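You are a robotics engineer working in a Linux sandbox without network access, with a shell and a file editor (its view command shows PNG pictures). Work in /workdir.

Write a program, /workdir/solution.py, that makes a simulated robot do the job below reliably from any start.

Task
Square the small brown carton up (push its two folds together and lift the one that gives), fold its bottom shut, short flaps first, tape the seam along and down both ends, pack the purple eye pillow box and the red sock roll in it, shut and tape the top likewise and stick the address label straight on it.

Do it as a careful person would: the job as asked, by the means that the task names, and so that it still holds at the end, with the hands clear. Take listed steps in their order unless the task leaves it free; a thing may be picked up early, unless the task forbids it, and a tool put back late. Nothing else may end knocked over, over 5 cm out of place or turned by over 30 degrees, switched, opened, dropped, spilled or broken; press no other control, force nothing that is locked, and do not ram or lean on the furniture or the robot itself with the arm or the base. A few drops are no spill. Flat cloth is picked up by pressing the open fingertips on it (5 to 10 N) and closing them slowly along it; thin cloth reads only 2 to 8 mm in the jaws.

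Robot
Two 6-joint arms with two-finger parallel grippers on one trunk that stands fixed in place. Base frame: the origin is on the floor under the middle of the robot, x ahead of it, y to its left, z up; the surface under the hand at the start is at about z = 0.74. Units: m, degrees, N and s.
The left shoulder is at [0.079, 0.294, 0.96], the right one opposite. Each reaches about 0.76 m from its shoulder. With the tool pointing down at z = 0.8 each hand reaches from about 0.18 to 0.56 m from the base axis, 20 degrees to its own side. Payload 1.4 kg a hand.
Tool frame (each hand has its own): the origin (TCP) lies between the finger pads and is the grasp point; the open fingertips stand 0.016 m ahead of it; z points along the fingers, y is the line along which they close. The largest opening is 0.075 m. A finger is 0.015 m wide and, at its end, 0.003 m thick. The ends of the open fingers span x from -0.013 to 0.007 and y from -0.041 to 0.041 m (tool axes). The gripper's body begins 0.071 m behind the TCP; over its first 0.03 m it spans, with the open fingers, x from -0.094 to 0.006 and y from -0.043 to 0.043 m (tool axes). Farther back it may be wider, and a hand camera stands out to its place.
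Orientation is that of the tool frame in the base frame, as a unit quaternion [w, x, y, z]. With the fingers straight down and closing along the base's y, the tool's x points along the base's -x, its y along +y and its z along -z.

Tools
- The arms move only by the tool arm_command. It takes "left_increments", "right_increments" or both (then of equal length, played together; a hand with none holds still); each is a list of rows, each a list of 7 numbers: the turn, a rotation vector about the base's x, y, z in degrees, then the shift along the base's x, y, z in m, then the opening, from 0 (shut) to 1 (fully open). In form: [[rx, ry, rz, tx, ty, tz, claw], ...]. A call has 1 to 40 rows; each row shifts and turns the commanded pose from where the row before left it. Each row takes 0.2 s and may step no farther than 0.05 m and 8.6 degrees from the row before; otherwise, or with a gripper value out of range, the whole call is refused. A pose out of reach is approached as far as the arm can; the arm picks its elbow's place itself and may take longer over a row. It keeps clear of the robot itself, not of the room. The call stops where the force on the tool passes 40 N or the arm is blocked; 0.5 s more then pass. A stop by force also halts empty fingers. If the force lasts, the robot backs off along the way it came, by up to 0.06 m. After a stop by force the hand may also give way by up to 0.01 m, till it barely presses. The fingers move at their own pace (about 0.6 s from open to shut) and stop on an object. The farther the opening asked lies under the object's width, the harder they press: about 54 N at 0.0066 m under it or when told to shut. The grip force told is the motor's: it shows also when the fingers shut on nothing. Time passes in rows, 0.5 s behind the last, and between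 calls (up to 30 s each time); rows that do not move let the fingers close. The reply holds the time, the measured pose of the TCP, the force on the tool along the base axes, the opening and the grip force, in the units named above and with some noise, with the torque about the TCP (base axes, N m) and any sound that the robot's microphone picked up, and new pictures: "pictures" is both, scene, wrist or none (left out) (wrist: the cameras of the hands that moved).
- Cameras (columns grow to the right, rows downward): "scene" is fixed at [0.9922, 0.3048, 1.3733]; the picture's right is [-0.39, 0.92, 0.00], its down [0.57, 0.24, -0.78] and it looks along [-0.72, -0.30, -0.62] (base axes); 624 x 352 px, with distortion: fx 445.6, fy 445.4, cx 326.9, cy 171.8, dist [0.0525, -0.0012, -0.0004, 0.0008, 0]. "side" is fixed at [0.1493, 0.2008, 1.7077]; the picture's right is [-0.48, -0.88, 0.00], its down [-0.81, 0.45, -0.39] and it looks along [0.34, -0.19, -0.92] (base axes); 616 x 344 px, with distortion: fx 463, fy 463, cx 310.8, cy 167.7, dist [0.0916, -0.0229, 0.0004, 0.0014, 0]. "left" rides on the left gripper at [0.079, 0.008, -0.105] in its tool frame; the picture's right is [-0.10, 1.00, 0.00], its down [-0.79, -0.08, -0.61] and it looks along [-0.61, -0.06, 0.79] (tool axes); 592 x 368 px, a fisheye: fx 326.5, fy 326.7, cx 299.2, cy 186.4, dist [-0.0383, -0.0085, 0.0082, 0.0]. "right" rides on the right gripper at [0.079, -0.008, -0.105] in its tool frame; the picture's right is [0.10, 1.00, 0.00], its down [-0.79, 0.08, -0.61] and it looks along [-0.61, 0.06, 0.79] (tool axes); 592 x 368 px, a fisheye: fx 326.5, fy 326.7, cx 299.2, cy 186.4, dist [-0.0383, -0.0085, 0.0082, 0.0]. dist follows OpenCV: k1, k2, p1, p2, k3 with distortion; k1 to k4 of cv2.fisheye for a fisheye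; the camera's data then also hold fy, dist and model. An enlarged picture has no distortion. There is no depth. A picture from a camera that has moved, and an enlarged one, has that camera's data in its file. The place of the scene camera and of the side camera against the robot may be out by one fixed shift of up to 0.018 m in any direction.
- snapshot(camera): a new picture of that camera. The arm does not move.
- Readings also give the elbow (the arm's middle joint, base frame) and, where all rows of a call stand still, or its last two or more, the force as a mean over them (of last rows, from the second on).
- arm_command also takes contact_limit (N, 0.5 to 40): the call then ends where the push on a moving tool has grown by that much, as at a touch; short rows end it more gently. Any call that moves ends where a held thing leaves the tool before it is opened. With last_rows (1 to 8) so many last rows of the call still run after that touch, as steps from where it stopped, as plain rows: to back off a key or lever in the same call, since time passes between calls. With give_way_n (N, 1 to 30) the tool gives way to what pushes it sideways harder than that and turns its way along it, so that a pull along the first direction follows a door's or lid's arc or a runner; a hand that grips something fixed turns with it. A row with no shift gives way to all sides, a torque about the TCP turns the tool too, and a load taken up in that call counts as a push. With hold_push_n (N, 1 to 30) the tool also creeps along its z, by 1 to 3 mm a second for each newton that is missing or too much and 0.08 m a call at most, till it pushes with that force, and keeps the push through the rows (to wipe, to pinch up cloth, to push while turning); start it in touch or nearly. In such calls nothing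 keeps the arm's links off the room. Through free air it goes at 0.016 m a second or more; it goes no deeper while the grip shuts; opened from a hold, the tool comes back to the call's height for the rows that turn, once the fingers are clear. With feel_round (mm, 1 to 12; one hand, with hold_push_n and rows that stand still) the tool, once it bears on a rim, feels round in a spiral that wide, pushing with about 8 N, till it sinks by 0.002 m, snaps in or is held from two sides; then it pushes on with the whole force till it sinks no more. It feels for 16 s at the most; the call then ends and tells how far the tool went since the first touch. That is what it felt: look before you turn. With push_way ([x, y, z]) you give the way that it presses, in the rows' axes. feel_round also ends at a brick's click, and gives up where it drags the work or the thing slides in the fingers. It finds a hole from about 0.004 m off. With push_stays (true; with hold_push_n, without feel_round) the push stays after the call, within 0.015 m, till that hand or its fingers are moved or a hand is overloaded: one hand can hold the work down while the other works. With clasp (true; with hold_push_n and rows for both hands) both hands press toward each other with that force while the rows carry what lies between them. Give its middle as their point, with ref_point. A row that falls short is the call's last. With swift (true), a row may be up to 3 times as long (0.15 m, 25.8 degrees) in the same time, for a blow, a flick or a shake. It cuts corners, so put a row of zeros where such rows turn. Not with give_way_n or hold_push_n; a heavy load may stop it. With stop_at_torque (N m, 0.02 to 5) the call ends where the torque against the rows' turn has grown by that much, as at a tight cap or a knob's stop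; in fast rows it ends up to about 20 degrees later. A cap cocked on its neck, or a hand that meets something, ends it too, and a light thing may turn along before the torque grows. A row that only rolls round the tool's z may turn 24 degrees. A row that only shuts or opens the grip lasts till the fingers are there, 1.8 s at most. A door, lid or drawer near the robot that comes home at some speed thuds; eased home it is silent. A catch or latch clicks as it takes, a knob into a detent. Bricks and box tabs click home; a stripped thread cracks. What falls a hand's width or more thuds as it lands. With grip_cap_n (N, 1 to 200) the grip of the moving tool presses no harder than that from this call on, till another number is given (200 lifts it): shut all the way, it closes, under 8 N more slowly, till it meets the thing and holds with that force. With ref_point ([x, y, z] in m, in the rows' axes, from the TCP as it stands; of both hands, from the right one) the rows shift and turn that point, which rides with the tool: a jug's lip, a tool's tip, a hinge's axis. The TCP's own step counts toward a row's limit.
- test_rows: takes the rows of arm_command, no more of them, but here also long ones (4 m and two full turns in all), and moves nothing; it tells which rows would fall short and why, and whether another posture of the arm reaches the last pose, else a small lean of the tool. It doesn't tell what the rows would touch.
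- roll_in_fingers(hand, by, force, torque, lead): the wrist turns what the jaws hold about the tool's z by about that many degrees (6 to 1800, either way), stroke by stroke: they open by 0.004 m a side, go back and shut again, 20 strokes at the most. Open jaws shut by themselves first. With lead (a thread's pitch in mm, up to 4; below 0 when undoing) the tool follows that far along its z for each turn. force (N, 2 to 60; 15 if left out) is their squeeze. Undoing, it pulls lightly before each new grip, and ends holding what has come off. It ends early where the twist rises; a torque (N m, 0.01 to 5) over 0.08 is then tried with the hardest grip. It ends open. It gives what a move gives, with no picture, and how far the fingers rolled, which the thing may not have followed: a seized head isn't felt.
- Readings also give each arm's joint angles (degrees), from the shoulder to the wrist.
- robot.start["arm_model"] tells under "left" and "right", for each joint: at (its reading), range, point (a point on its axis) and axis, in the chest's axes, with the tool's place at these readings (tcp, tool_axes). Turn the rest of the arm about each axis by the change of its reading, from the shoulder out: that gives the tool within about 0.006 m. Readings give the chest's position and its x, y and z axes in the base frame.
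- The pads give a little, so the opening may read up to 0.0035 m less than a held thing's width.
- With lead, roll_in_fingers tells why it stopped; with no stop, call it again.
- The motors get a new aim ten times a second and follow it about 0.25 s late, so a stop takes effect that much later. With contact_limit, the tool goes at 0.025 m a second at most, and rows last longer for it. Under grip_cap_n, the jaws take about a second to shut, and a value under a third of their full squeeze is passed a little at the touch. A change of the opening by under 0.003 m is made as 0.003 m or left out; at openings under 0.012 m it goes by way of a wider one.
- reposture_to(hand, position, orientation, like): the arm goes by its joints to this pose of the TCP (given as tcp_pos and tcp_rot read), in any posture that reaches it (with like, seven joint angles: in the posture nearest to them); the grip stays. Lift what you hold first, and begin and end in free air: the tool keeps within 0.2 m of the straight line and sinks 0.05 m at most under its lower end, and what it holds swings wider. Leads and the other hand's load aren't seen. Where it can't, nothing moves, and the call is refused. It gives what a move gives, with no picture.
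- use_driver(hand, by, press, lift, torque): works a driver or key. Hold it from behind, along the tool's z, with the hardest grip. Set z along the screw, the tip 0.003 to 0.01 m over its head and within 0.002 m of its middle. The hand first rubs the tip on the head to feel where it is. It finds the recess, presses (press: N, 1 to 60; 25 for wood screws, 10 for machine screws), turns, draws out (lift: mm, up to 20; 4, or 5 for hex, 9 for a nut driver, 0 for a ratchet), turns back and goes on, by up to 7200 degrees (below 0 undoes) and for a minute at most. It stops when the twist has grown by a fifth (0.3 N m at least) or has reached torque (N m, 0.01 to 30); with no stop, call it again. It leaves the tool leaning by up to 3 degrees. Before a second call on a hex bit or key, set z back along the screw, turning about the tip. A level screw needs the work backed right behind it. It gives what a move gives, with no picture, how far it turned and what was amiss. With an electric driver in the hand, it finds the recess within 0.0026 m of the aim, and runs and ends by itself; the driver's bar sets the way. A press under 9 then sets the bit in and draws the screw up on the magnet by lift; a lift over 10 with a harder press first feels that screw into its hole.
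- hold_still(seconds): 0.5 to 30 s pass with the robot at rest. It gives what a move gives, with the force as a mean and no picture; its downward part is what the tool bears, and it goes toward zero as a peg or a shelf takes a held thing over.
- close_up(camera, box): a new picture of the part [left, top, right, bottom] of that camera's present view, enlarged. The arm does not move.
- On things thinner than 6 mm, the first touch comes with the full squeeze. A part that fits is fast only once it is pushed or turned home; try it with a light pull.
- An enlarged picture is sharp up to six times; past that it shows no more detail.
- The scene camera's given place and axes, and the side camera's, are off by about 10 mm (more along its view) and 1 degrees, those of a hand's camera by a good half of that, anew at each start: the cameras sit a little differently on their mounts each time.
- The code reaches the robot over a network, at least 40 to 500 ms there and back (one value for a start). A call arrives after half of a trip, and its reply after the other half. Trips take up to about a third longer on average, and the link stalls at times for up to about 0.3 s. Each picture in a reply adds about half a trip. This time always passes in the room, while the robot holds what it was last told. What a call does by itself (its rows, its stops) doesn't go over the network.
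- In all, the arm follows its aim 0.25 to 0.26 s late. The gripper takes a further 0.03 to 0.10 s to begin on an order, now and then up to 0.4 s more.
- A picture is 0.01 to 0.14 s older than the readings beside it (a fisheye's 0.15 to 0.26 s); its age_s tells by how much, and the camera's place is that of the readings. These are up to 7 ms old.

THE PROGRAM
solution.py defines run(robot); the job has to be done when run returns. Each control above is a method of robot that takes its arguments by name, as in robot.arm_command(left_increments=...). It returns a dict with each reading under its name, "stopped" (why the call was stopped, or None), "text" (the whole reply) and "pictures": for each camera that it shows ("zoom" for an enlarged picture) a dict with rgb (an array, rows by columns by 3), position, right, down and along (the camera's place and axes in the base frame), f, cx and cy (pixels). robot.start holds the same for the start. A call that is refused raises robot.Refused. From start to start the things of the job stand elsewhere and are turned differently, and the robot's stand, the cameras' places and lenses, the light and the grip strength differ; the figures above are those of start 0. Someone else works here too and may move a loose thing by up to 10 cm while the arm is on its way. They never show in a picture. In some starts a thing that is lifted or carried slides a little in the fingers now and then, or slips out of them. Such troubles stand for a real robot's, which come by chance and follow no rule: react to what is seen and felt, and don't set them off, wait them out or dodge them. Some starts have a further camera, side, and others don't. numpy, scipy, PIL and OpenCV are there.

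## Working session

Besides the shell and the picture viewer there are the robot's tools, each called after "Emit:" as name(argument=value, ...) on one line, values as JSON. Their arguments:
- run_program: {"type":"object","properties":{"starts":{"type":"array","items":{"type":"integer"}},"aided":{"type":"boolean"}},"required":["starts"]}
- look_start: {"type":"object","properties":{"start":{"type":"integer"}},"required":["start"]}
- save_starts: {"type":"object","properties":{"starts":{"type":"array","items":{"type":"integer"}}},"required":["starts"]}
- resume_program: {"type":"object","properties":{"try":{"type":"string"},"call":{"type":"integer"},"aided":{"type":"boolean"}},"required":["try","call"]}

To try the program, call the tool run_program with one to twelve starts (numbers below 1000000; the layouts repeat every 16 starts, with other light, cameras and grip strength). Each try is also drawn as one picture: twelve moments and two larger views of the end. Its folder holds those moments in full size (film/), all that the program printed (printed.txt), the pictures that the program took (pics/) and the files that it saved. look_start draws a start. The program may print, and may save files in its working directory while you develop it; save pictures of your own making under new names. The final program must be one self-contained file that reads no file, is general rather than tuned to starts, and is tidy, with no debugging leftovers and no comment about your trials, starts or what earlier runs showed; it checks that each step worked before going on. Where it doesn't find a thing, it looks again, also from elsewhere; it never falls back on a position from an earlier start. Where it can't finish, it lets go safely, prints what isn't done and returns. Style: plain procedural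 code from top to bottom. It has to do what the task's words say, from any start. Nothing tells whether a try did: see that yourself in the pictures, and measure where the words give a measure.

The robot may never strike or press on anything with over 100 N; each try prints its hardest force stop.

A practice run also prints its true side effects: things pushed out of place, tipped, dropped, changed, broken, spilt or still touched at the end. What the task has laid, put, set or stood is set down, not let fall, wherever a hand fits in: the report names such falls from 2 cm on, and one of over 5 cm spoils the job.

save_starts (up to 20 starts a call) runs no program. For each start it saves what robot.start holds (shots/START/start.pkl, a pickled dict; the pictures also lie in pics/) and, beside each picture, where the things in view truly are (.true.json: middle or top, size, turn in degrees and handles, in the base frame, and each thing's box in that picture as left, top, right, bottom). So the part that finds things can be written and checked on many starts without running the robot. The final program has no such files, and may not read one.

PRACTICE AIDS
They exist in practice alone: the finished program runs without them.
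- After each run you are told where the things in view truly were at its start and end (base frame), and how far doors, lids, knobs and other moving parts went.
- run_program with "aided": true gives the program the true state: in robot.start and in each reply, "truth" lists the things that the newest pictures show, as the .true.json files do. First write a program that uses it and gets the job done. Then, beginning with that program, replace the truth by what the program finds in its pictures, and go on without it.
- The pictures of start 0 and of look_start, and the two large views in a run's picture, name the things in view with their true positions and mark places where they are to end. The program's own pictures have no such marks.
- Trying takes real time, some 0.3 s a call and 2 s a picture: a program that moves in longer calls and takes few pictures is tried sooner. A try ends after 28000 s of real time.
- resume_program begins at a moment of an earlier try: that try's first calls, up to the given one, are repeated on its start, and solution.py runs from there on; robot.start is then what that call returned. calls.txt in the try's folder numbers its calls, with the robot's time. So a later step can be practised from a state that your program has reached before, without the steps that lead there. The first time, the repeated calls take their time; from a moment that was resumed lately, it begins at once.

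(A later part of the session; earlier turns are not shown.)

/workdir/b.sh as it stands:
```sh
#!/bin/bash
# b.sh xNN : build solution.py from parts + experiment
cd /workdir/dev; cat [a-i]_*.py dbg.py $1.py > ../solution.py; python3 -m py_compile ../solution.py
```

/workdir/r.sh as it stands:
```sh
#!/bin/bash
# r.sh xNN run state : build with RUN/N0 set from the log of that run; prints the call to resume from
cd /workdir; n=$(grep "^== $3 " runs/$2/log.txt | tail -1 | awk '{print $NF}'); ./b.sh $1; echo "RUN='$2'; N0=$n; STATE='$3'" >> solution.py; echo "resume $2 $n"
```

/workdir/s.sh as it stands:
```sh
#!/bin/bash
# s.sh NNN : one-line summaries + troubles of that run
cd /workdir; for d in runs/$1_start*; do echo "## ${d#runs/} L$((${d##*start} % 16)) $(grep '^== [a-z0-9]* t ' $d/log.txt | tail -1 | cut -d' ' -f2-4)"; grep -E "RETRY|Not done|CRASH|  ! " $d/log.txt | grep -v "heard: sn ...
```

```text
truly, parts that move: small brown carton back bottom flap turns from 90 (shut) to 0 (open) degrees: 0 at the start, -1 to 37.3 on the way, 16.8 at the end; small brown carton left bottom flap turns from 90 (shut) to 0 (open) degrees: 0 at the start, 0 to 152.8 on the way, 89.5 at the end; small brown carton right bottom flap turns from 90 (shut) to 0 (open) degrees: -0 at the start, -0 to 151.2 on the way, 88.2 at the end; small brown carton front bottom flap turns from 90 (shut) to 0 (open) degrees: 0 at the start, 0 to 90.4 on the way, 53.3 at the end; small brown carton left wall turns from 90 (shut) to 0 (open) degrees: 2 at the start, 2 to 135 on the way, 88 at the end; small brown carton back wall turns from 90 (shut) to 0 (open) degrees: 178 at the start, 45 to 178 on the way, 92 at the end; small brown carton right wall turns from 90 (shut) to 0 (open) degrees: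 2 at the start, 2 to 135 on the way, 88 at the end; small brown carton left top flap turns from 90 (shut) to 0 (open) degrees: 0 at the start, 0 to 4.7 on the way, 1.3 at the end

start 87: the program ran to its end; ended at 739 s after 426 calls; force stops 0; side effects: none; picture: runs/110_start87/film.png
truly, at the start (base frame, m): small brown carton middle [0.549, 0.174, 0.742], turned -109.0 degrees; purple eye pillow box middle [0.538, 0.474, 0.758], turned 68.0 degrees; small brown carton inside top [0.507, 0.189, 0.818], turned -109.0 degrees; red sock roll middle [0.504, -0.164, 0.76], turned -109.0 degrees; address label middle [0.683, 0.474, 0.815], turned -86.0 degrees; small brown carton right bottom flap middle [0.408, 0.028, 0.744], turned to -0.0 degrees (shut 90.0, open 0.0); small brown carton back bottom flap middle [0.416, 0.062, 0.751], turned to 0.0 degrees (shut 90.0, open 0.0); small brown carton back wall middle [0.499, 0.033, 0.751], turned to 178.0 degrees (shut 90.0, open 0.0); small brown carton front bottom flap middle [0.465, 0.204, 0.742], turned to 0.0 degrees (shut 90.0, open 0.0); small brown carton left bottom flap middle [0.48, 0.236, 0.748], turned to 0.0 degrees (shut 90.0, open 0.0); small brown carton back top flap middle [0.583, 0.004, 0.751], turned to 0.0 degrees (shut 90.0, open 0.0); small brown carton left wall middle [0.56, 0.208, 0.748], turned to 2.0 degrees (shut 90.0, open 0.0); small brown carton front top flap middle [0.633, 0.145, 0.742], turned to 0.0 degrees (shut 90.0, open 0.0)
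truly, at the end (base frame, m): small brown carton middle [0.386, -0.192, 0.866], turned -26.0 degrees; purple eye pillow box middle [0.538, 0.474, 0.758], turned 68.0 degrees; small brown carton inside top [0.42, -0.123, 0.911], turned -26.0 degrees; red sock roll middle [0.388, -0.344, 0.76], turned -169.0 degrees; address label middle [0.683, 0.474, 0.815], turned -86.0 degrees; small brown carton front bottom flap middle [0.4, -0.165, 0.939], turned to 52.9 degrees (shut 90.0, open 0.0); small brown carton back bottom flap middle [0.445, -0.061, 0.954], turned to 15.9 degrees (shut 90.0, open 0.0); small brown carton left bottom flap middle [0.352, -0.089, 0.912], turned to 90.7 degrees (shut 90.0, open 0.0); small brown carton left wall middle [0.317, -0.073, 0.866], turned to 91.6 degrees (shut 90.0, open 0.0); small brown carton back wall middle [0.449, -0.052, 0.866], turned to 88.4 degrees (shut 90.0, open 0.0); small brown carton right bottom flap middle [0.484, -0.155, 0.913], turned to 90.3 degrees (shut 90.0, open 0.0); small brown carton left top flap middle [0.318, -0.073, 0.781], turned to 1.1 degrees (shut 90.0, open 0.0); small brown carton front top flap middle [0.389, -0.186, 0.777], turned to 9.5 degrees (shut 90.0, open 0.0); small brown carton right wall middle [0.519, -0.17, 0.866], turned to 91.6 degrees (shut 90.0, open 0.0); small brown carton back top flap middle [0.45, -0.051, 0.778], turned to -0.5 degrees (shut 90.0, open 0.0); small brown carton right top flap middle [0.519, -0.17, 0.781], turned to 0.4 degrees (shut 90.0, open 0.0)
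truly, parts that move: small brown carton right bottom flap turns from 90 (shut) to 0 (open) degrees: -0 at the start, -0 to 153.9 on the way, 90.3 at the end; small brown carton back bottom flap turns from 90 (shut) to 0 (open) degrees: 0 at the start, -0.8 to 32.7 on the way, 15.9 at the end; small brown carton back wall turns from 90 (shut) to 0 (open) degrees: 178 at the start, 45 to 178 on the way, 88.4 at the end; small brown carton front bottom flap turns from 90 (shut) to 0 (open) degrees: 0 at the start, -0.5 to 90.4 on the way, 52.9 at the end; small brown carton left bottom flap turns from 90 (shut) to 0 (open) degrees: 0 at the start, 0 to 156.6 on the way, 90.7 at the end; small brown carton back top flap turns from 90 (shut) to 0 (open) degrees: 0 at the start, -5.2 to 2.5 on the way, -0.5 at the end; small brown carton left wall turns from 90 (shut) to 0 (open) degrees: 2 at the start, 2 to 135 on the way, 91.6 at the end; small brown carton front top flap turns from 90 (shut) to 0 (open) degrees: 0 at the start, 0 to 21.2 on the way, 9.5 at the end

start 88: the program ran to its end; ended at 1131 s after 723 calls; force stops 1, the hardest at 44 N; side effects: mail carton left top is still touched; mail carton right top is still touched; picture: runs/110_start88/film.png
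truly, at the start (base frame, m): small brown carton middle [0.418, 0.062, 0.742], turned -82.0 degrees; purple eye pillow box middle [0.33, 0.273, 0.758], turned -22.0 degrees; small brown carton inside top [0.374, 0.056, 0.818], turned -82.0 degrees; red sock roll middle [0.334, -0.27, 0.76], turned 105.0 degrees; address label middle [0.482, 0.315, 0.815], turned -78.0 degrees; small brown carton back bottom flap middle [0.351, -0.099, 0.751], turned to 0.0 degrees (shut 90.0, open 0.0); small brown carton back wall middle [0.439, -0.086, 0.751], turned to 178.0 degrees (shut 90.0, open 0.0); small brown carton front bottom flap middle [0.33, 0.05, 0.742], turned to 0.0 degrees (shut 90.0, open 0.0); small brown carton left bottom flap middle [0.329, 0.085, 0.748], turned to 0.0 degrees (shut 90.0, open 0.0); small brown carton back top flap middle [0.527, -0.073, 0.751], turned to 0.0 degrees (shut 90.0, open 0.0); small brown carton left wall middle [0.413, 0.097, 0.748], turned to 2.0 degrees (shut 90.0, open 0.0); small brown carton front top flap middle [0.506, 0.075, 0.742], turned to 0.0 degrees (shut 90.0, open 0.0); small brown carton left top flap middle [0.497, 0.109, 0.748], turned to 0.0 degrees (shut 90.0, open 0.0); label feeder middle [0.508, 0.321, 0.777], turned -78.0 degrees; red tape gun middle [0.435, -0.424, 0.769], turned 6.0 degrees; carton leaflet middle [0.74, -0.007, 0.873], turned -84.0 degrees
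truly, at the end (base frame, m): small brown carton middle [0.474, 0.073, 0.792], turned -47.0 degrees; purple eye pillow box middle [0.414, -0.027, 0.765], turned -137.0 degrees; small brown carton inside top [0.417, 0.021, 0.748], turned -47.0 degrees; red sock roll middle [0.464, 0.016, 0.767], turned 45.0 degrees; address label middle [0.482, 0.315, 0.815], turned -78.0 degrees; small brown carton right top flap middle [0.494, -0.063, 0.877], turned to 2.5 degrees (shut 90.0, open 0.0); small brown carton left top flap middle [0.344, 0.1, 0.877], turned to 1.3 degrees (shut 90.0, open 0.0); small brown carton right wall middle [0.495, -0.064, 0.792], turned to 87.5 degrees (shut 90.0, open 0.0); small brown carton left wall middle [0.343, 0.101, 0.792], turned to 87.5 degrees (shut 90.0, open 0.0); small brown carton back top flap middle [0.365, -0.035, 0.881], turned to 1.1 degrees (shut 90.0, open 0.0); small brown carton right bottom flap middle [0.468, -0.037, 0.746], turned to 89.9 degrees (shut 90.0, open 0.0); small brown carton front top flap middle [0.471, 0.07, 0.881], turned to 6.0 degrees (shut 90.0, open 0.0); small brown carton left bottom flap middle [0.371, 0.074, 0.746], turned to 89.9 degrees (shut 90.0, open 0.0); small brown carton back wall middle [0.365, -0.036, 0.792], turned to 92.5 degrees (shut 90.0, open 0.0); small brown carton back bottom flap middle [0.393, -0.01, 0.742], turned to 90.2 degrees (shut 90.0, open 0.0); small brown carton front bottom flap middle [0.445, 0.047, 0.742], turned to 90.1 degrees (shut 90.0, open 0.0)
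truly, parts that move: small brown carton back bottom flap turns from 90 (shut) to 0 (open) degrees: 0 at the start, -2.2 to 90.3 on the way, 90.2 at the end; small brown carton back wall turns from 90 (shut) to 0 (open) degrees: 178 at the start, 45 to 178 on the way, 92.5 at the end; small brown carton front bottom flap turns from 90 (shut) to 0 (open) degrees: 0 at the start, 0 to 90.3 on the way, 90.1 at the end; small brown carton left bottom flap turns from 90 (shut) to 0 (open) degrees: 0 at the start, 0 to 151.8 on the way, 89.9 at the end; small brown carton back top flap turns from 90 (shut) to 0 (open) degrees: 0 at the start, -3.8 to 3.3 on the way, 1.1 at the end; small brown carton left wall turns from 90 (shut) to 0 (open) degrees: 2 at the start, 2 to 135 on the way, 87.5 at the end; small brown carton front top flap turns from 90 (shut) to 0 (open) degrees: 0 at the start, -0.1 to 19.8 on the way, 6 at the end; small brown carton left top flap turns from 90 (shut) to 0 (open) degrees: 0 at the start, 0 to 7.4 on the way, 1.3 at the end

start 89: the program ran to its end; ended at 687 s after 421 calls; force stops 0; side effects: none; picture: runs/110_start89/film.png
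truly, at the start (base frame, m): small brown carton middle [0.366, 0.178, 0.742], turned -90.0 degrees; purple eye pillow box middle [0.371, 0.389, 0.758], turned 14.0 degrees; small brown carton inside top [0.322, 0.178, 0.818], turned -90.0 degrees; red sock roll middle [0.389, -0.138, 0.76], turned -99.0 degrees; address label middle [0.502, 0.436, 0.815], turned -90.0 degrees; small brown carton back bottom flap middle [0.277, 0.028, 0.751], turned to 0.0 degrees (shut 90.0, open 0.0); small brown carton back wall middle [0.366, 0.028, 0.751], turned to 178.0 degrees (shut 90.0, open 0.0); small brown carton back top flap middle [0.454, 0.028, 0.751], turned to 0.0 degrees (shut 90.0, open 0.0); label feeder middle [0.528, 0.436, 0.777], turned -90.0 degrees; small brown carton front bottom flap middle [0.277, 0.178, 0.742], turned to 0.0 degrees (shut 90.0, open 0.0); small brown carton left bottom flap middle [0.281, 0.213, 0.748], turned to 0.0 degrees (shut 90.0, open 0.0); small brown carton left wall middle [0.366, 0.213, 0.748], turned to 2.0 degrees (shut 90.0, open 0.0); small brown carton left top flap middle [0.451, 0.213, 0.748], turned to 0.0 degrees (shut 90.0, open 0.0); small brown carton front top flap middle [0.455, 0.178, 0.742], turned to 0.0 degrees (shut 90.0, open 0.0); red tape gun middle [0.483, -0.312, 0.769], turned 26.0 degrees
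truly, at the end (base frame, m): small brown carton middle [0.386, -0.192, 0.866], turned -40.0 degrees; purple eye pillow box middle [0.371, 0.389, 0.758], turned 14.0 degrees; small brown carton inside top [0.435, -0.133, 0.911], turned -40.0 degrees; red sock roll middle [0.342, -0.319, 0.76], turned -98.0 degrees; address label middle [0.502, 0.436, 0.815], turned -90.0 degrees; small brown carton front bottom flap middle [0.405, -0.169, 0.94], turned to 52.9 degrees (shut 90.0, open 0.0); small brown carton left bottom flap middle [0.38, -0.089, 0.913], turned to 90.2 degrees (shut 90.0, open 0.0); small brown carton left wall middle [0.352, -0.063, 0.866], turned to 87.4 degrees (shut 90.0, open 0.0); small brown carton back bottom flap middle [0.489, -0.079, 0.955], turned to 1.3 degrees (shut 90.0, open 0.0); small brown carton right bottom flap middle [0.495, -0.181, 0.913], turned to 90.0 degrees (shut 90.0, open 0.0); small brown carton back wall middle [0.489, -0.078, 0.866], turned to 92.6 degrees (shut 90.0, open 0.0); small brown carton right wall middle [0.524, -0.207, 0.866], turned to 87.4 degrees (shut 90.0, open 0.0); small brown carton front top flap middle [0.39, -0.188, 0.778], turned to 7.8 degrees (shut 90.0, open 0.0); small brown carton left top flap middle [0.353, -0.064, 0.781], turned to 1.0 degrees (shut 90.0, open 0.0); small brown carton right top flap middle [0.524, -0.206, 0.781], turned to 0.3 degrees (shut 90.0, open 0.0); small brown carton back top flap middle [0.489, -0.078, 0.778], turned to 0.2 degrees (shut 90.0, open 0.0)
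truly, parts that move: small brown carton back bottom flap turns from 90 (shut) to 0 (open) degrees: 0 at the start, -3.3 to 15 on the way, 1.3 at the end; small brown carton back wall turns from 90 (shut) to 0 (open) degrees: 178 at the start, 45 to 178 on the way, 92.6 at the end; small brown carton back top flap turns from 90 (shut) to 0 (open) degrees: 0 at the start, -3.3 to 2.6 on the way, 0.2 at the end; small brown carton front bottom flap turns from 90 (shut) to 0 (open) degrees: 0 at the start, -3.7 to 90.4 on the way, 52.9 at the end; small brown carton left bottom flap turns from 90 (shut) to 0 (open) degrees: 0 at the start, 0 to 154.8 on the way, 90.2 at the end; small brown carton left wall turns from 90 (shut) to 0 (open) degrees: 2 at the start, 2 to 135 on the way, 87.4 at the end; small brown carton left top flap turns from 90 (shut) to 0 (open) degrees: 0 at the start, 0 to 3.3 on the way, 1 at the end; small brown carton front top flap turns from 90 (shut) to 0 (open) degrees: 0 at the start, -0.8 to 18.7 on the way, 7.8 at the end

start 90: the program ran to its end; ended at 1439 s after 961 calls; force stops 0; side effects: none; picture: runs/110_start90/film.png
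truly, at the start (base frame, m): small brown carton middle [0.404, 0.049, 0.742], turned -76.0 degrees; purple eye pillow box middle [0.333, 0.251, 0.758], turned 46.0 degrees; small brown carton inside top [0.361, 0.038, 0.818], turned -76.0 degrees; red sock roll middle [0.473, -0.276, 0.76], turned -69.0 degrees; address label middle [0.453, 0.282, 0.815], turned -86.0 degrees; small brown carton left bottom flap middle [0.313, 0.063, 0.748], turned to 0.0 degrees (shut 90.0, open 0.0); small brown carton back bottom flap middle [0.353, -0.118, 0.751], turned to 0.0 degrees (shut 90.0, open 0.0); small brown carton left wall middle [0.396, 0.083, 0.748], turned to 2.0 degrees (shut 90.0, open 0.0); small brown carton front bottom flap middle [0.318, 0.028, 0.742], turned to 0.0 degrees (shut 90.0, open 0.0); label feeder middle [0.479, 0.283, 0.777], turned -86.0 degrees; small brown carton back wall middle [0.44, -0.097, 0.751], turned to 178.0 degrees (shut 90.0, open 0.0); small brown carton left top flap middle [0.478, 0.103, 0.748], turned to 0.0 degrees (shut 90.0, open 0.0); small brown carton front top flap middle [0.49, 0.07, 0.742], turned to 0.0 degrees (shut 90.0, open 0.0); small brown carton back top flap middle [0.526, -0.076, 0.751], turned to 0.0 degrees (shut 90.0, open 0.0)
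truly, at the end (base frame, m): small brown carton middle [0.482, -0.089, 0.792], turned -52.0 degrees; address label middle [0.396, -0.171, 0.845], turned -143.0 degrees; small brown carton left top flap middle [0.379, -0.079, 0.839], turned to 90.4 degrees (shut 90.0, open 0.0); small brown carton back top flap middle [0.394, -0.164, 0.843], turned to 90.2 degrees (shut 90.0, open 0.0); small brown carton front top flap middle [0.452, -0.113, 0.843], turned to 90.3 degrees (shut 90.0, open 0.0); small brown carton back wall middle [0.364, -0.188, 0.792], turned to 92.2 degrees (shut 90.0, open 0.0); small brown carton left wall middle [0.355, -0.05, 0.792], turned to 87.8 degrees (shut 90.0, open 0.0); small brown carton right top flap middle [0.467, -0.197, 0.839], turned to 89.9 degrees (shut 90.0, open 0.0); small brown carton right wall middle [0.492, -0.227, 0.792], turned to 87.8 degrees (shut 90.0, open 0.0); label feeder middle [0.479, 0.283, 0.777], turned -86.0 degrees; red tape gun middle [0.489, -0.469, 0.769], turned 59.0 degrees; carton leaflet middle [0.743, 0.002, 0.873], turned -94.0 degrees
truly, parts that move: small brown carton left bottom flap turns from 90 (shut) to 0 (open) degrees: 0 at the start, 0 to 147.7 on the way, 89.7 at the end; small brown carton back bottom flap turns from 90 (shut) to 0 (open) degrees: 0 at the start, -2.9 to 90.3 on the way, 90 at the end; small brown carton left wall turns from 90 (shut) to 0 (open) degrees: 2 at the start, 2 to 135 on the way, 87.8 at the end; small brown carton front bottom flap turns from 90 (shut) to 0 (open) degrees: 0 at the start, -1.8 to 90.3 on the way, 90 at the end; small brown carton back wall turns from 90 (shut) to 0 (open) degrees: 178 at the start, 45 to 178 on the way, 92.2 at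 the end; small brown carton left top flap turns from 90 (shut) to 0 (open) degrees: 0 at the start, 0 to 154.9 on the way, 90.4 at the end; small brown carton front top flap turns from 90 (shut) to 0 (open) degrees: 0 at the start, -3.7 to 90.3 on the way, 90.3 at the end; small brown carton back top flap turns from 90 (shut) to 0 (open) degrees: 0 at the start, -2.7 to 90.3 on the way, 90.2 at the end

start 91: the program ran to its end; ended at 743 s after 459 calls; force stops 0; side effects: none; picture: runs/110_start91/film.png
truly, at the start (base frame, m): small brown carton middle [0.469, 0.031, 0.742], turned -94.0 degrees; purple eye pillow box middle [0.387, 0.294, 0.758], turned 25.0 degrees; small brown carton inside top [0.425, 0.035, 0.818], turned -94.0 degrees; red sock roll middle [0.403, -0.262, 0.76], turned -85.0 degrees; address label middle [0.517, 0.366, 0.815], turned -100.0 degrees; small brown carton back bottom flap middle [0.369, -0.112, 0.751], turned to 0.0 degrees (shut 90.0, open 0.0); small brown carton left bottom flap middle [0.387, 0.073, 0.748], turned to 0.0 degrees (shut 90.0, open 0.0); small brown carton back wall middle [0.458, -0.118, 0.751], turned to 178.0 degrees (shut 90.0, open 0.0); small brown carton front bottom flap middle [0.38, 0.038, 0.742], turned to 0.0 degrees (shut 90.0, open 0.0); small brown carton left wall middle [0.472, 0.066, 0.748], turned to 2.0 degrees (shut 90.0, open 0.0); small brown carton back top flap middle [0.546, -0.125, 0.751], turned to 0.0 degrees (shut 90.0, open 0.0); label feeder middle [0.543, 0.361, 0.777], turned -100.0 degrees; small brown carton left top flap middle [0.556, 0.06, 0.748], turned to 0.0 degrees (shut 90.0, open 0.0); small brown carton front top flap middle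 [0.558, 0.025, 0.742], turned to 0.0 degrees (shut 90.0, open 0.0)
truly, at the end (base frame, m): small brown carton middle [0.38, -0.192, 0.866], turned -41.0 degrees; purple eye pillow box middle [0.365, 0.321, 0.758], turned 24.0 degrees; small brown carton inside top [0.431, -0.134, 0.911], turned -41.0 degrees; red sock roll middle [0.417, -0.342, 0.76], turned -86.0 degrees; address label middle [0.517, 0.366, 0.815], turned -100.0 degrees; small brown carton front bottom flap middle [0.405, -0.163, 0.916], turned to 90.3 degrees (shut 90.0, open 0.0); small brown carton front top flap middle [0.384, -0.187, 0.777], turned to 8.6 degrees (shut 90.0, open 0.0); small brown carton right bottom flap middle [0.49, -0.184, 0.913], turned to 90.0 degrees (shut 90.0, open 0.0); red tape gun middle [0.483, -0.498, 0.769], turned 49.0 degrees; small brown carton left bottom flap middle [0.377, -0.089, 0.913], turned to 90.1 degrees (shut 90.0, open 0.0); small brown carton right wall middle [0.517, -0.21, 0.866], turned to 87.4 degrees (shut 90.0, open 0.0); small brown carton back bottom flap middle [0.461, -0.109, 0.917], turned to 90.3 degrees (shut 90.0, open 0.0); small brown carton left wall middle [0.349, -0.062, 0.866], turned to 87.4 degrees (shut 90.0, open 0.0); label feeder middle [0.543, 0.361, 0.777], turned -100.0 degrees; small brown carton right top flap middle [0.517, -0.209, 0.781], turned to 0.2 degrees (shut 90.0, open 0.0); small brown carton left top flap middle [0.35, -0.063, 0.781], turned to 1.2 degrees (shut 90.0, open 0.0)
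truly, parts that move: small brown carton back bottom flap turns from 90 (shut) to 0 (open) degrees: 0 at the start, -1.2 to 90.3 on the way, 90.3 at the end; small brown carton left bottom flap turns from 90 (shut) to 0 (open) degrees: 0 at the start, 0 to 154.6 on the way, 90.1 at the end; small brown carton back wall turns from 90 (shut) to 0 (open) degrees: 178 at the start, 45 to 178 on the way, 92.6 at the end; small brown carton front bottom flap turns from 90 (shut) to 0 (open) degrees: 0 at the start, -0.9 to 90.3 on the way, 90.3 at the end; small brown carton left wall turns from 90 (shut) to 0 (open) degrees: 2 at the start, 2 to 135 on the way, 87.4 at the end; small brown carton back top flap turns from 90 (shut) to 0 (open) degrees: 0 at the start, -3 to 3.3 on the way, 0.3 at the end; small brown carton left top flap turns from 90 (shut) to 0 (open) degrees: 0 at the start, 0 to 3.1 on the way, 1.2 at the end; small brown carton front top flap turns from 90 (shut) to 0 (open) degrees: 0 at the start, 0 to 19.4 on the way, 8.6 at the end

start 92: the program ran to its end; ended at 280 s after 158 calls; force stops 0; side effects: none; picture: runs/110_start92/film.png
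truly, at the start (base frame, m): small brown carton middle [0.474, 0.125, 0.742], turned -69.0 degrees; purple eye pillow box middle [0.522, 0.315, 0.758], turned 91.0 degrees; small brown carton inside top [0.432, 0.109, 0.818], turned -69.0 degrees; red sock roll middle [0.377, -0.159, 0.76], turned 64.0 degrees; address label middle [0.598, 0.485, 0.815], turned -102.0 degrees; small brown carton back bottom flap middle [0.444, -0.047, 0.751], turned to 0.0 degrees (shut 90.0, open 0.0); small brown carton front bottom flap middle [0.391, 0.094, 0.742], turned to 0.0 degrees (shut 90.0, open 0.0); small brown carton left bottom flap middle [0.382, 0.128, 0.748], turned to 0.0 degrees (shut 90.0, open 0.0); small brown carton back wall middle [0.527, -0.015, 0.751], turned to 178.0 degrees (shut 90.0, open 0.0); small brown carton left wall middle [0.461, 0.158, 0.748], turned to 2.0 degrees (shut 90.0, open 0.0); small brown carton back top flap middle [0.61, 0.016, 0.751], turned to 0.0 degrees (shut 90.0, open 0.0); small brown carton front top flap middle [0.557, 0.156, 0.742], turned to 0.0 degrees (shut 90.0, open 0.0); small brown carton left top flap middle [0.541, 0.188, 0.748], turned to 0.0 degrees (shut 90.0, open 0.0); red tape gun middle [0.503, -0.293, 0.769], turned 1.0 degrees
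truly, at the end (base frame, m): small brown carton middle [0.462, 0.155, 0.742], turned -70.0 degrees; purple eye pillow box middle [0.574, 0.333, 0.758], turned 57.0 degrees; small brown carton inside top [0.42, 0.14, 0.818], turned -70.0 degrees; red sock roll middle [0.361, -0.319, 0.76], turned 4.0 degrees; address label middle [0.598, 0.485, 0.815], turned -102.0 degrees; small brown carton left bottom flap middle [0.343, 0.234, 0.819], turned to 0.0 degrees (shut 90.0, open 0.0); small brown carton left wall middle [0.423, 0.263, 0.819], turned to 92.1 degrees (shut 90.0, open 0.0); small brown carton back bottom flap middle [0.376, 0.13, 0.895], turned to 0.0 degrees (shut 90.0, open 0.0); small brown carton left top flap middle [0.503, 0.291, 0.819], turned to 1.4 degrees (shut 90.0, open 0.0); red tape gun middle [0.487, -0.39, 0.769], turned 57.0 degrees; small brown carton back wall middle [0.46, 0.161, 0.895], turned to 87.9 degrees (shut 90.0, open 0.0); small brown carton back top flap middle [0.543, 0.191, 0.895], turned to -0.2 degrees (shut 90.0, open 0.0); small brown carton front bottom flap middle [0.378, 0.125, 0.742], turned to 0.0 degrees (shut 90.0, open 0.0); small brown carton front top flap middle [0.545, 0.186, 0.742], turned to 0.0 degrees (shut 90.0, open 0.0); label feeder middle [0.623, 0.48, 0.777], turned -102.0 degrees; small brown carton right bottom flap middle [0.419, 0.024, 0.819], turned to -0.0 degrees (shut 90.0, open 0.0)
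truly, parts that move: small brown carton back bottom flap turns from 90 (shut) to 0 (open) degrees: 0 at the start, 0 to 0 on the way, 0 at the end; small brown carton front bottom flap turns from 90 (shut) to 0 (open) degrees: 0 at the start, 0 to 0 on the way, 0 at the end; small brown carton left bottom flap turns from 90 (shut) to 0 (open) degrees: 0 at the start, 0 to 0 on the way, 0 at the end; small brown carton back wall turns from 90 (shut) to 0 (open) degrees: 178 at the start, 45 to 178 on the way, 87.9 at the end; small brown carton left wall turns from 90 (shut) to 0 (open) degrees: 2 at the start, 2 to 135 on the way, 92.1 at the end; small brown carton back top flap turns from 90 (shut) to 0 (open) degrees: 0 at the start, -0.2 to 0 on the way, -0.2 at the end; small brown carton front top flap turns from 90 (shut) to 0 (open) degrees: 0 at the start, 0 to 0 on the way, 0 at the end; small brown carton left top flap turns from 90 (shut) to 0 (open) degrees: 0 at the start, 0 to 4.3 on the way, 1.4 at the end

start 93: the program ran to its end; ended at 944 s after 551 calls; force stops 0; side effects: none; picture: runs/110_start93/film.png
truly, at the start (base frame, m): small brown carton middle [0.394, 0.036, 0.742], turned -70.0 degrees; purple eye pillow box middle [0.306, 0.255, 0.758], turned 169.0 degrees; small brown carton inside top [0.352, 0.02, 0.818], turned -70.0 degrees; red sock roll middle [0.455, -0.31, 0.76], turned -52.0 degrees; address label middle [0.481, 0.314, 0.815], turned -119.0 degrees; small brown carton front bottom flap middle [0.311, 0.005, 0.742], turned to 0.0 degrees (shut 90.0, open 0.0); small brown carton left bottom flap middle [0.302, 0.039, 0.748], turned to 0.0 degrees (shut 90.0, open 0.0); small brown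 carton back bottom flap middle [0.363, -0.136, 0.751], turned to 0.0 degrees (shut 90.0, open 0.0); small brown carton left wall middle [0.382, 0.069, 0.748], turned to 2.0 degrees (shut 90.0, open 0.0); small brown carton back wall middle [0.446, -0.105, 0.751], turned to 178.0 degrees (shut 90.0, open 0.0); small brown carton left top flap middle [0.462, 0.098, 0.748], turned to 0.0 degrees (shut 90.0, open 0.0); small brown carton front top flap middle [0.477, 0.067, 0.742], turned to 0.0 degrees (shut 90.0, open 0.0); small brown carton back top flap middle [0.529, -0.074, 0.751], turned to 0.0 degrees (shut 90.0, open 0.0); label feeder middle [0.504, 0.301, 0.777], turned -119.0 degrees
truly, at the end (base frame, m): small brown carton middle [0.37, -0.195, 0.866], turned -42.0 degrees; purple eye pillow box middle [0.305, 0.344, 0.758], turned 170.0 degrees; small brown carton inside top [0.421, -0.138, 0.911], turned -42.0 degrees; red sock roll middle [0.333, -0.394, 0.76], turned -54.0 degrees; address label middle [0.481, 0.314, 0.815], turned -119.0 degrees; small brown carton right bottom flap middle [0.479, -0.188, 0.913], turned to 90.0 degrees (shut 90.0, open 0.0); small brown carton right wall middle [0.507, -0.214, 0.866], turned to 87.5 degrees (shut 90.0, open 0.0); small brown carton front bottom flap middle [0.395, -0.166, 0.917], turned to 90.1 degrees (shut 90.0, open 0.0); small brown carton left bottom flap middle [0.367, -0.092, 0.913], turned to 90.3 degrees (shut 90.0, open 0.0); small brown carton back bottom flap middle [0.451, -0.113, 0.917], turned to 90.3 degrees (shut 90.0, open 0.0); small brown carton left wall middle [0.34, -0.065, 0.866], turned to 87.5 degrees (shut 90.0, open 0.0); small brown carton right top flap middle [0.507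, -0.214, 0.781], turned to 0.1 degrees (shut 90.0, open 0.0); small brown carton back wall middle [0.477, -0.084, 0.866], turned to 92.5 degrees (shut 90.0, open 0.0); small brown carton front top flap middle [0.373, -0.191, 0.778], turned to 7.3 degrees (shut 90.0, open 0.0); small brown carton left top flap middle [0.34, -0.066, 0.781], turned to 1.2 degrees (shut 90.0, open 0.0); red tape gun middle [0.475, -0.49, 0.769], turned 48.0 degrees
truly, parts that move: small brown carton front bottom flap turns from 90 (shut) to 0 (open) degrees: 0 at the start, -2.3 to 90.3 on the way, 90.1 at the end; small brown carton left bottom flap turns from 90 (shut) to 0 (open) degrees: 0 at the start, 0 to 153.2 on the way, 90.3 at the end; small brown carton back bottom flap turns from 90 (shut) to 0 (open) degrees: 0 at the start, -1.5 to 90.3 on the way, 90.3 at the end; small brown carton left wall turns from 90 (shut) to 0 (open) degrees: 2 at the start, 2 to 135 on the way, 87.5 at the end; small brown carton back wall turns from 90 (shut) to 0 (open) degrees: 178 at the start, 45 to 178 on the way, 92.5 at the end; small brown carton left top flap turns from 90 (shut) to 0 (open) degrees: 0 at the start, 0 to 5.4 on the way, 1.2 at the end; small brown carton front top flap turns from 90 (shut) to 0 (open) degrees: 0 at the start, 0 to 18.5 on the way, 7.3 at the end; small brown carton back top flap turns from 90 (shut) to 0 (open) degrees: 0 at the start, -3 to 3.1 on the way, 0.4 at the end

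start 94: the program ran to its end; ended at 1442 s after 740 calls; force stops 0; side effects: none; picture: runs/110_start94/film.png
truly, at the start (base frame, m): small brown carton middle [0.402, 0.162, 0.742], turned -96.0 degrees; purple eye pillow box middle [0.423, 0.459, 0.758], turned 153.0 degrees; small brown carton inside top [0.357, 0.167, 0.818], turned -96.0 degrees; red sock roll middle [0.412, -0.161, 0.76], turned 87.0 degrees; address label middle [0.56, 0.48, 0.815], turned -79.0 degrees; small brown carton back bottom flap middle [0.297, 0.022, 0.751], turned to 0.0 degrees (shut 90.0, open 0.0); small brown carton back wall middle [0.386, 0.013, 0.751], turned to 178.0 degrees (shut 90.0, open 0.0); small brown carton front bottom flap middle [0.313, 0.172, 0.742], turned to 0.0 degrees (shut 90.0, open 0.0); small brown carton back top flap middle [0.474, 0.004, 0.751], turned to 0.0 degrees (shut 90.0, open 0.0); small brown carton left bottom flap middle [0.321, 0.206, 0.748], turned to 0.0 degrees (shut 90.0, open 0.0); small brown carton left wall middle [0.405, 0.197, 0.748], turned to 2.0 degrees (shut 90.0, open 0.0); small brown carton front top flap middle [0.49, 0.153, 0.742], turned to 0.0 degrees (shut 90.0, open 0.0); small brown carton left top flap middle [0.49, 0.188, 0.748], turned to 0.0 degrees (shut 90.0, open 0.0); red tape gun middle [0.532, -0.311, 0.769], turned 17.0 degrees
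truly, at the end (base frame, m): small brown carton middle [0.477, -0.093, 0.792], turned -54.0 degrees; address label middle [0.386, -0.161, 0.845], turned -143.0 degrees; small brown carton back wall middle [0.357, -0.189, 0.792], turned to 92.6 degrees (shut 90.0, open 0.0); small brown carton back top flap middle [0.387, -0.167, 0.843], turned to 90.2 degrees (shut 90.0, open 0.0); small brown carton right top flap middle [0.459, -0.202, 0.839], turned to 89.9 degrees (shut 90.0, open 0.0); small brown carton right wall middle [0.483, -0.232, 0.792], turned to 87.4 degrees (shut 90.0, open 0.0); small brown carton left top flap middle [0.374, -0.081, 0.839], turned to 90.1 degrees (shut 90.0, open 0.0); small brown carton front top flap middle [0.446, -0.116, 0.843], turned to 90.2 degrees (shut 90.0, open 0.0); red tape gun middle [0.539, -0.311, 0.769], turned 17.0 degrees; label feeder middle [0.586, 0.485, 0.777], turned -79.0 degrees; small brown carton left wall middle [0.35, -0.051, 0.792], turned to 87.4 degrees (shut 90.0, open 0.0)
truly, parts that move: small brown carton back bottom flap turns from 90 (shut) to 0 (open) degrees: 0 at the start, -2 to 90.4 on the way, 90 at the end; small brown carton back wall turns from 90 (shut) to 0 (open) degrees: 178 at the start, 45 to 178 on the way, 92.6 at the end; small brown carton front bottom flap turns from 90 (shut) to 0 (open) degrees: 0 at the start, -0.2 to 90.4 on the way, 90 at the end; small brown carton back top flap turns from 90 (shut) to 0 (open) degrees: 0 at the start, -1 to 90.3 on the way, 90.2 at the end; small brown carton left bottom flap turns from 90 (shut) to 0 (open) degrees: 0 at the start, 0 to 156.5 on the way, 89.7 at the end; small brown carton left wall turns from 90 (shut) to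 0 (open) degrees: 2 at the start, 2 to 135 on the way, 87.4 at the end; small brown carton front top flap turns from 90 (shut) to 0 (open) degrees: 0 at the start, -2.7 to 90.3 on the way, 90.2 at the end; small brown carton left top flap turns from 90 (shut) to 0 (open) degrees: 0 at the start, 0 to 153.3 on the way, 90.1 at the end

start 95: the program ran to its end; ended at 479 s after 296 calls; force stops 0; side effects: none; picture: runs/110_start95/film.png
truly, at the start (base frame, m): small brown carton middle [0.318, 0.038, 0.742], turned -80.0 degrees; purple eye pillow box middle [0.306, 0.277, 0.758], turned 47.0 degrees; small brown carton inside top [0.275, 0.03, 0.818], turned -80.0 degrees; red sock roll middle [0.427, -0.248, 0.76], turned -85.0 degrees; address label middle [0.463, 0.344, 0.815], turned -108.0 degrees; small brown carton back wall middle [0.345, -0.109, 0.751], turned to 178.0 degrees (shut 90.0, open 0.0); small brown carton back bottom flap middle [0.258, -0.125, 0.751], turned to 0.0 degrees (shut 90.0, open 0.0); small brown carton back top flap middle [0.433, -0.093, 0.751], turned to 0.0 degrees (shut 90.0, open 0.0); small brown carton left wall middle [0.312, 0.073, 0.748], turned to 2.0 degrees (shut 90.0, open 0.0); small brown carton left top flap middle [0.396, 0.088, 0.748], turned to 0.0 degrees (shut 90.0, open 0.0); small brown carton front bottom flap middle [0.231, 0.022, 0.742], turned to 0.0 degrees (shut 90.0, open 0.0); label feeder middle [0.488, 0.336, 0.777], turned -108.0 degrees; small brown carton left bottom flap middle [0.229, 0.057, 0.748], turned to 0.0 degrees (shut 90.0, open 0.0); small brown carton front top flap middle [0.406, 0.054, 0.742], turned to 0.0 degrees (shut 90.0, open 0.0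); carton leaflet middle [0.662, -0.049, 0.873], turned -90.0 degrees; red tape gun middle [0.456, -0.426, 0.769], turned 13.0 degrees
truly, at the end (base frame, m): small brown carton middle [0.289, -0.179, 0.866], turned -44.0 degrees; purple eye pillow box middle [0.306, 0.277, 0.758], turned 47.0 degrees; small brown carton inside top [0.343, -0.124, 0.911], turned -44.0 degrees; red sock roll middle [0.565, -0.36, 0.76], turned -86.0 degrees; address label middle [0.463, 0.344, 0.815], turned -108.0 degrees; small brown carton left bottom flap middle [0.291, -0.076, 0.913], turned to 89.6 degrees (shut 90.0, open 0.0); small brown carton front bottom flap middle [0.31, -0.157, 0.94], turned to 53.1 degrees (shut 90.0, open 0.0); small brown carton left wall middle [0.265, -0.048, 0.866], turned to 87.7 degrees (shut 90.0, open 0.0); small brown carton back bottom flap middle [0.4, -0.074, 0.955], turned to 1.5 degrees (shut 90.0, open 0.0); small brown carton right bottom flap middle [0.399, -0.176, 0.914], turned to 88.3 degrees (shut 90.0, open 0.0); small brown carton left top flap middle [0.266, -0.048, 0.781], turned to 1.5 degrees (shut 90.0, open 0.0); small brown carton back wall middle [0.401, -0.073, 0.866], turned to 92.3 degrees (shut 90.0, open 0.0); small brown carton right wall middle [0.425, -0.204, 0.866], turned to 87.7 degrees (shut 90.0, open 0.0); small brown carton front top flap middle [0.293, -0.175, 0.777], turned to 8.1 degrees (shut 90.0, open 0.0); small brown carton back top flap middle [0.401, -0.073, 0.778], turned to 0.3 degrees (shut 90.0, open 0.0); small brown carton right top flap middle [0.425, -0.204, 0.781], turned to -0.1 degrees (shut 90.0, open 0.0)
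truly, parts that move: small brown carton back wall turns from 90 (shut) to 0 (open) degrees: 178 at the start, 45 to 178 on the way, 92.3 at the end; small brown carton back bottom flap turns from 90 (shut) to 0 (open) degrees: 0 at the start, -1.4 to 14 on the way, 1.5 at the end; small brown carton back top flap turns from 90 (shut) to 0 (open) degrees: 0 at the start, 0 to 1.6 on the way, 0.3 at the end; small brown carton left wall turns from 90 (shut) to 0 (open) degrees: 2 at the start, 2 to 135 on the way, 87.7 at the end; small brown carton left top flap turns from 90 (shut) to 0 (open) degrees: 0 at the start, 0 to 4.7 on the way, 1.5 at the end; small brown carton front bottom flap turns from 90 (shut) to 0 (open) degrees: 0 at the start, -1.1 to 90.3 on the way, 53.1 at the end; small brown carton left bottom flap turns from 90 (shut) to 0 (open) degrees: 0 at the start, 0 to 154.1 on the way, 89.6 at the end; small brown carton front top flap turns from 90 (shut) to 0 (open) degrees: 0 at the start, 0 to 18.6 on the way, 8.1 at the end
```

```bash
cd /workdir; ./s.sh 110
```

```text
## 110_start81 L1 shut1 t 623
RETRY t 442 call 254 the long flaps do not stay over the short ones ['shut_end']
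RETRY t 510 call 300 the long flaps do not stay over the short ones ['shut_end']
RETRY t 626 call 378 the hands cannot slide the carton ['tape_end', 'bring', 'slide']
RETRY t 642 call 387 the hands cannot slide the carton ['tape_end', 'bring', 'slide']
CRASH KeyError('stop') [('attempt', 'tell_trouble(trouble)  # dev'), ('tell_trouble', "if globals().get('STOP') and S['nt']>=STOP: raise KeyError('sto
## 110_start83 L3 shut1 t 561
  ! 186 317.7 stopped in row 4 (right hand): the held thing left the tool; the commanded pose is now the measured one
RETRY t 487 call 286 the long flaps do not stay over the short ones ['shut_end']
RETRY t 565 call 339 there is no free place for the sock ['tape_end', 'clear_bench', 'free_spot']
RETRY t 585 call 349 there is no free place for the sock ['tape_end', 'clear_bench', 'free_spot']
RETRY t 603 call 357 there is no free place for the sock ['tape_end', 'clear_bench', 'free_spot']
CRASH KeyError('stop') [('attempt', 'tell_trouble(trouble)  # dev'), ('tell_trouble', "if globals().get('STOP') and S['nt']>=STOP: raise KeyError('sto
## 110_start85 L5 stood t 374
  ! 87 138.3 stopped in row 1 (right hand): the force on the tool passed its limit at 40 N (the readings are from after the stop); the commanded pose 
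RETRY t 138 call 87 a move was stopped in row 1 (right hand): the force on the tool passed its limit at 40 N (the readings are from ['clear_bench', 'c
RETRY t 477 call 307 the long flaps do not stay over the short ones ['shut_end']
RETRY t 542 call 358 the long flaps do not stay over the short ones ['shut_end']
RETRY t 641 call 424 the long flaps do not stay over the short ones ['shut_end']
CRASH KeyError('stop') [('attempt', 'tell_trouble(trouble)  # dev'), ('tell_trouble', "if globals().get('STOP') and S['nt']>=STOP: raise KeyError('sto
## 110_start87 L7 stood t 361
RETRY t 478 call 266 the long flaps do not stay over the short ones ['shut_end']
RETRY t 594 call 338 the long flaps do not stay over the short ones ['shut_end']
RETRY t 722 call 418 the long flaps do not stay over the short ones ['shut_end']
RETRY t 739 call 426 the hands cannot slide the carton ['shut_end', 'bring', 'slide']
CRASH KeyError('stop') [('attempt', 'tell_trouble(trouble)  # dev'), ('tell_trouble', "if globals().get('STOP') and S['nt']>=STOP: raise KeyError('sto
## 110_start88 L8 sock t 1107
RETRY t 421 call 272 the long flaps do not stay over the short ones ['shut_end']
RETRY t 486 call 319 the long flaps do not stay over the short ones ['shut_end']
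RETRY t 735 call 485 the tape does not lie along the seam and down both ends ['tape_end']
  ! 550 825.9 heard: rip, rip
  ! 723 1131.4 stopped in row 2 (left hand): the force on the tool passed its limit at 44 N (the readings are from after the stop); the commanded pose
RETRY t 1131 call 723 a move was stopped in row 2 (left hand): the force on the tool passed its limit at 44 N (the readings are from  ['shut_end', 'fo
CRASH KeyError('stop') [('attempt', 'tell_trouble(trouble)  # dev'), ('tell_trouble', "if globals().get('STOP') and S['nt']>=STOP: raise KeyError('sto
## 110_start89 L9 stood t 297
  ! 135 236.3 stopped in row 4 (right hand): the held thing left the tool; the commanded pose is now the measured one
RETRY t 402 call 235 the long flaps do not stay over the short ones ['shut_end']
RETRY t 471 call 283 the long flaps do not stay over the short ones ['shut_end']
RETRY t 585 call 358 the long flaps do not stay over the short ones ['shut_end']
RETRY t 686 call 421 the long flaps do not stay over the short ones ['shut_end']
CRASH KeyError('stop') [('attempt', 'tell_trouble(trouble)  # dev'), ('tell_trouble', "if globals().get('STOP') and S['nt']>=STOP: raise KeyError('sto
## 110_start90 L10 tape2 t 1377
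RETRY t 377 call 237 a long flap jams ['shut_end', 'fold_long', 'turn_flap']
  ! 261 422.1 left hand out of reach, approached as far as the arm can: row 30 (row 30: the arm would meet the other arm; short by 0.003 m and 4.0 deg
  ! 262 422.9 left hand out of reach, approached as far as the arm can: row 1 (row 1: the arm would meet the other arm; short by 0.002 m and 4.0 degre
  ! 263 423.6 left hand out of reach, approached as far as the arm can: row 1 (row 1: the arm would meet the other arm; short by 0.003 m and 4.0 degre
  ! 264 424.4 left hand out of reach, approached as far as the arm can: row 1 (row 1: the arm would meet the other arm; short by 0.004 m and 5.0 degre
  ! 265 425.1 left hand out of reach, approached as far as the arm can: row 1 (row 1: the arm would meet the other arm; short by 0.004 m and 5.0 degre
  ! 266 425.9 left hand out of reach, approached as far as the arm can: row 1 (row 1: the arm would meet the other arm; short by 0.029 m and 5.0 degre
RETRY t 426 call 266 a move was out of reach ['shut_end', 'bring', 'slide', 'travel', 'move']
## 110_start91 L11 tape1 t 731
RETRY t 435 call 260 the long flaps do not stay over the short ones ['shut_end']
RETRY t 504 call 312 there is no free place for the sock ['tape_end', 'clear_bench', 'free_spot']
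RETRY t 731 call 456 the hands cannot slide the carton ['turn_over', 'bring', 'slide']
RETRY t 743 call 459 the hands cannot slide the carton ['turn_over', 'bring', 'slide']
CRASH KeyError('stop') [('attempt', 'tell_trouble(trouble)  # dev'), ('tell_trouble', "if globals().get('STOP') and S['nt']>=STOP: raise KeyError('sto
## 110_start92 L12 clear t 165
RETRY t 266 call 148 no hand can stand the carton up ['open_carton', 'stand_up']
RETRY t 272 call 150 no hand can stand the carton up ['open_carton', 'stand_up']
RETRY t 276 call 154 no hand can stand the carton up ['open_carton', 'stand_up']
RETRY t 280 call 158 no hand can stand the carton up ['open_carton', 'stand_up']
CRASH KeyError('stop') [('attempt', 'tell_trouble(trouble)  # dev'), ('tell_trouble', "if globals().get('STOP') and S['nt']>=STOP: raise KeyError('sto
## 110_start93 L13 tape1 t 944
RETRY t 418 call 236 the long flaps do not stay over the short ones ['shut_end']
  ! 297 518.1 stopped in row 5 (right hand): the held thing left the tool; the commanded pose is now the measured one
RETRY t 518 call 297 a move was stopped in row 5 (right hand): the held thing left the tool; the commanded pose is now the measured  ['tape_end', 'cle
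RETRY t 773 call 451 the tape does not lie along the seam and down both ends ['tape_end']
RETRY t 944 call 551 the hands cannot slide the carton ['turn_over', 'bring', 'slide']
CRASH KeyError('stop') [('attempt', 'tell_trouble(trouble)  # dev'), ('tell_trouble', "if globals().get('STOP') and S['nt']>=STOP: raise KeyError('sto
## 110_start94 L14 back t 1434
## 110_start95 L15 stood t 291
RETRY t 388 call 245 the long flaps do not stay over the short ones ['shut_end']
  ! 255 410.1 left hand out of reach, approached as far as the arm can: row 21 (row 21: the arm would meet the other arm; short by 0.007 m and 5.0 deg
  ! 256 410.9 left hand out of reach, approached as far as the arm can: row 1 (row 1: the arm would meet the other arm; short by 0.01 m and 7.0 degree
  ! 257 411.7 left hand out of reach, approached as far as the arm can: row 1 (row 1: the arm would meet the other arm; short by 0.011 m and 7.0 degre
  ! 258 412.5 left hand out of reach, approached as far as the arm can: row 1 (row 1: the arm would meet the other arm; short by 0.01 m and 7.0 degree
  ! 259 413.3 left hand out of reach, approached as far as the arm can: row 1 (row 1: the arm would meet the other arm; short by 0.011 m and 7.0 degre
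RETRY t 413 call 259 a move was out of reach ['shut_end', 'bring', 'slide', 'travel', 'move']
  ! 275 444.2 left hand out of reach, approached as far as the arm can: row 21 (row 21: the arm would meet the other arm; short by 0.01 m and 7.0 degr
```

```bash
cd /workdir; sed -i "s/c\['flaps'\]\[4\*upper_end():\]\[:4\].round().astype(int),\*\[f\"{h\[0\]} {(apply(inv(Fn)/c['flaps'][4*upper_end():][:4].round().astype(int),'' if upper_end() else c['flaps'][4::2].round().astype(int),round(math.degrees(math.asin(Fn[2,1]))),*[f\"{h[0]} {(apply(inv(Fn)/" dev/dbg.py; tail -4 dev/dbg.py | cut -c1-300; ./r.sh x53 110_start89 stood
```

```text
def trace_fold(st,hands):
    if not globals().get('TRACE'): return
    F=seam(); A=F[:3,:3]; T0=S['carton']['T']; c=true_carton(); E=gauge()@c['T']; Fn=E@inv(T0)@F
    print(st,'C',((Fn-F)[:3,3]@A*1000).round().astype(int),round(heading(E),1),c['flaps'][4*upper_end():][:4].round().astype(int),'' if upper_end() else c['flaps'][4::2].round().astype(int),round(math.degrees(math.asin(Fn[2,1]))),*[f"{h[0]} {(apply(inv(Fn),tip(h))*1000).round().astype(int)} e{((tip(
resume 110_start89 162
```

Emit:
resume_program(try="110_start89", call=162, aided=true)

```text
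start 89: the program ran to its end; ended at 404 s after 126 calls; force stops 0; side effects: none; picture: runs/111_start89/film.png
truly, at the start (base frame, m): small brown carton middle [0.366, 0.178, 0.742], turned -90.0 degrees; purple eye pillow box middle [0.371, 0.389, 0.758], turned 14.0 degrees; small brown carton inside top [0.322, 0.178, 0.818], turned -90.0 degrees; red sock roll middle [0.389, -0.138, 0.76], turned -99.0 degrees; address label middle [0.502, 0.436, 0.815], turned -90.0 degrees; small brown carton back bottom flap middle [0.277, 0.028, 0.751], turned to 0.0 degrees (shut 90.0, open 0.0); small brown carton back wall middle [0.366, 0.028, 0.751], turned to 178.0 degrees (shut 90.0, open 0.0); small brown carton back top flap middle [0.454, 0.028, 0.751], turned to 0.0 degrees (shut 90.0, open 0.0); label feeder middle [0.528, 0.436, 0.777], turned -90.0 degrees; small brown carton front bottom flap middle [0.277, 0.178, 0.742], turned to 0.0 degrees (shut 90.0, open 0.0); small brown carton left bottom flap middle [0.281, 0.213, 0.748], turned to 0.0 degrees (shut 90.0, open 0.0); small brown carton left wall middle [0.366, 0.213, 0.748], turned to 2.0 degrees (shut 90.0, open 0.0); small brown carton left top flap middle [0.451, 0.213, 0.748], turned to 0.0 degrees (shut 90.0, open 0.0); small brown carton front top flap middle [0.455, 0.178, 0.742], turned to 0.0 degrees (shut 90.0, open 0.0); red tape gun middle [0.483, -0.312, 0.769], turned 26.0 degrees
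truly, at the end (base frame, m): small brown carton middle [0.37, -0.17, 0.866], turned -48.0 degrees; purple eye pillow box middle [0.371, 0.389, 0.758], turned 14.0 degrees; small brown carton inside top [0.427, -0.119, 0.911], turned -48.0 degrees; red sock roll middle [0.342, -0.319, 0.76], turned -98.0 degrees; address label middle [0.502, 0.436, 0.815], turned -90.0 degrees; small brown carton front bottom flap middle [0.392, -0.15, 0.94], turned to 53.2 degrees (shut 90.0, open 0.0); small brown carton left bottom flap middle [0.378, -0.067, 0.913], turned to 89.6 degrees (shut 90.0, open 0.0); small brown carton back bottom flap middle [0.466, -0.091, 0.942], turned to 49.5 degrees (shut 90.0, open 0.0); small brown carton left wall middle [0.354, -0.038, 0.866], turned to 87.4 degrees (shut 90.0, open 0.0); small brown carton right bottom flap middle [0.479, -0.175, 0.913], turned to 89.7 degrees (shut 90.0, open 0.0); small brown carton back wall middle [0.488, -0.072, 0.866], turned to 92.6 degrees (shut 90.0, open 0.0); small brown carton left top flap middle [0.354, -0.039, 0.782], turned to 1.3 degrees (shut 90.0, open 0.0); small brown carton right wall middle [0.504, -0.204, 0.866], turned to 87.4 degrees (shut 90.0, open 0.0); small brown carton front top flap middle [0.371, -0.169, 0.778], turned to 2.1 degrees (shut 90.0, open 0.0); small brown carton back top flap middle [0.487, -0.073, 0.778], turned to 1.5 degrees (shut 90.0, open 0.0); small brown carton right top flap middle [0.504, -0.204, 0.782], turned to 0.0 degrees (shut 90.0, open 0.0)
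truly, parts that move: small brown carton back bottom flap turns from 90 (shut) to 0 (open) degrees: 0 at the start, -2.7 to 90.3 on the way, 49.5 at the end; small brown carton back wall turns from 90 (shut) to 0 (open) degrees: 178 at the start, 45 to 178 on the way, 92.6 at the end; small brown carton back top flap turns from 90 (shut) to 0 (open) degrees: 0 at the start, -0.3 to 2.8 on the way, 1.5 at the end; small brown carton front bottom flap turns from 90 (shut) to 0 (open) degrees: 0 at the start, -2.5 to 90.3 on the way, 53.2 at the end; small brown carton left bottom flap turns from 90 (shut) to 0 (open) degrees: 0 at the start, 0 to 151.1 on the way, 89.6 at the end; small brown carton left wall turns from 90 (shut) to 0 (open) degrees: 2 at the start, 2 to 135 on the way, 87.4 at the end; small brown carton left top flap turns from 90 (shut) to 0 (open) degrees: 0 at the start, 0 to 3.3 on the way, 1.3 at the end; small brown carton front top flap turns from 90 (shut) to 0 (open) degrees: 0 at the start, 0 to 9.6 on the way, 2.1 at the end
```

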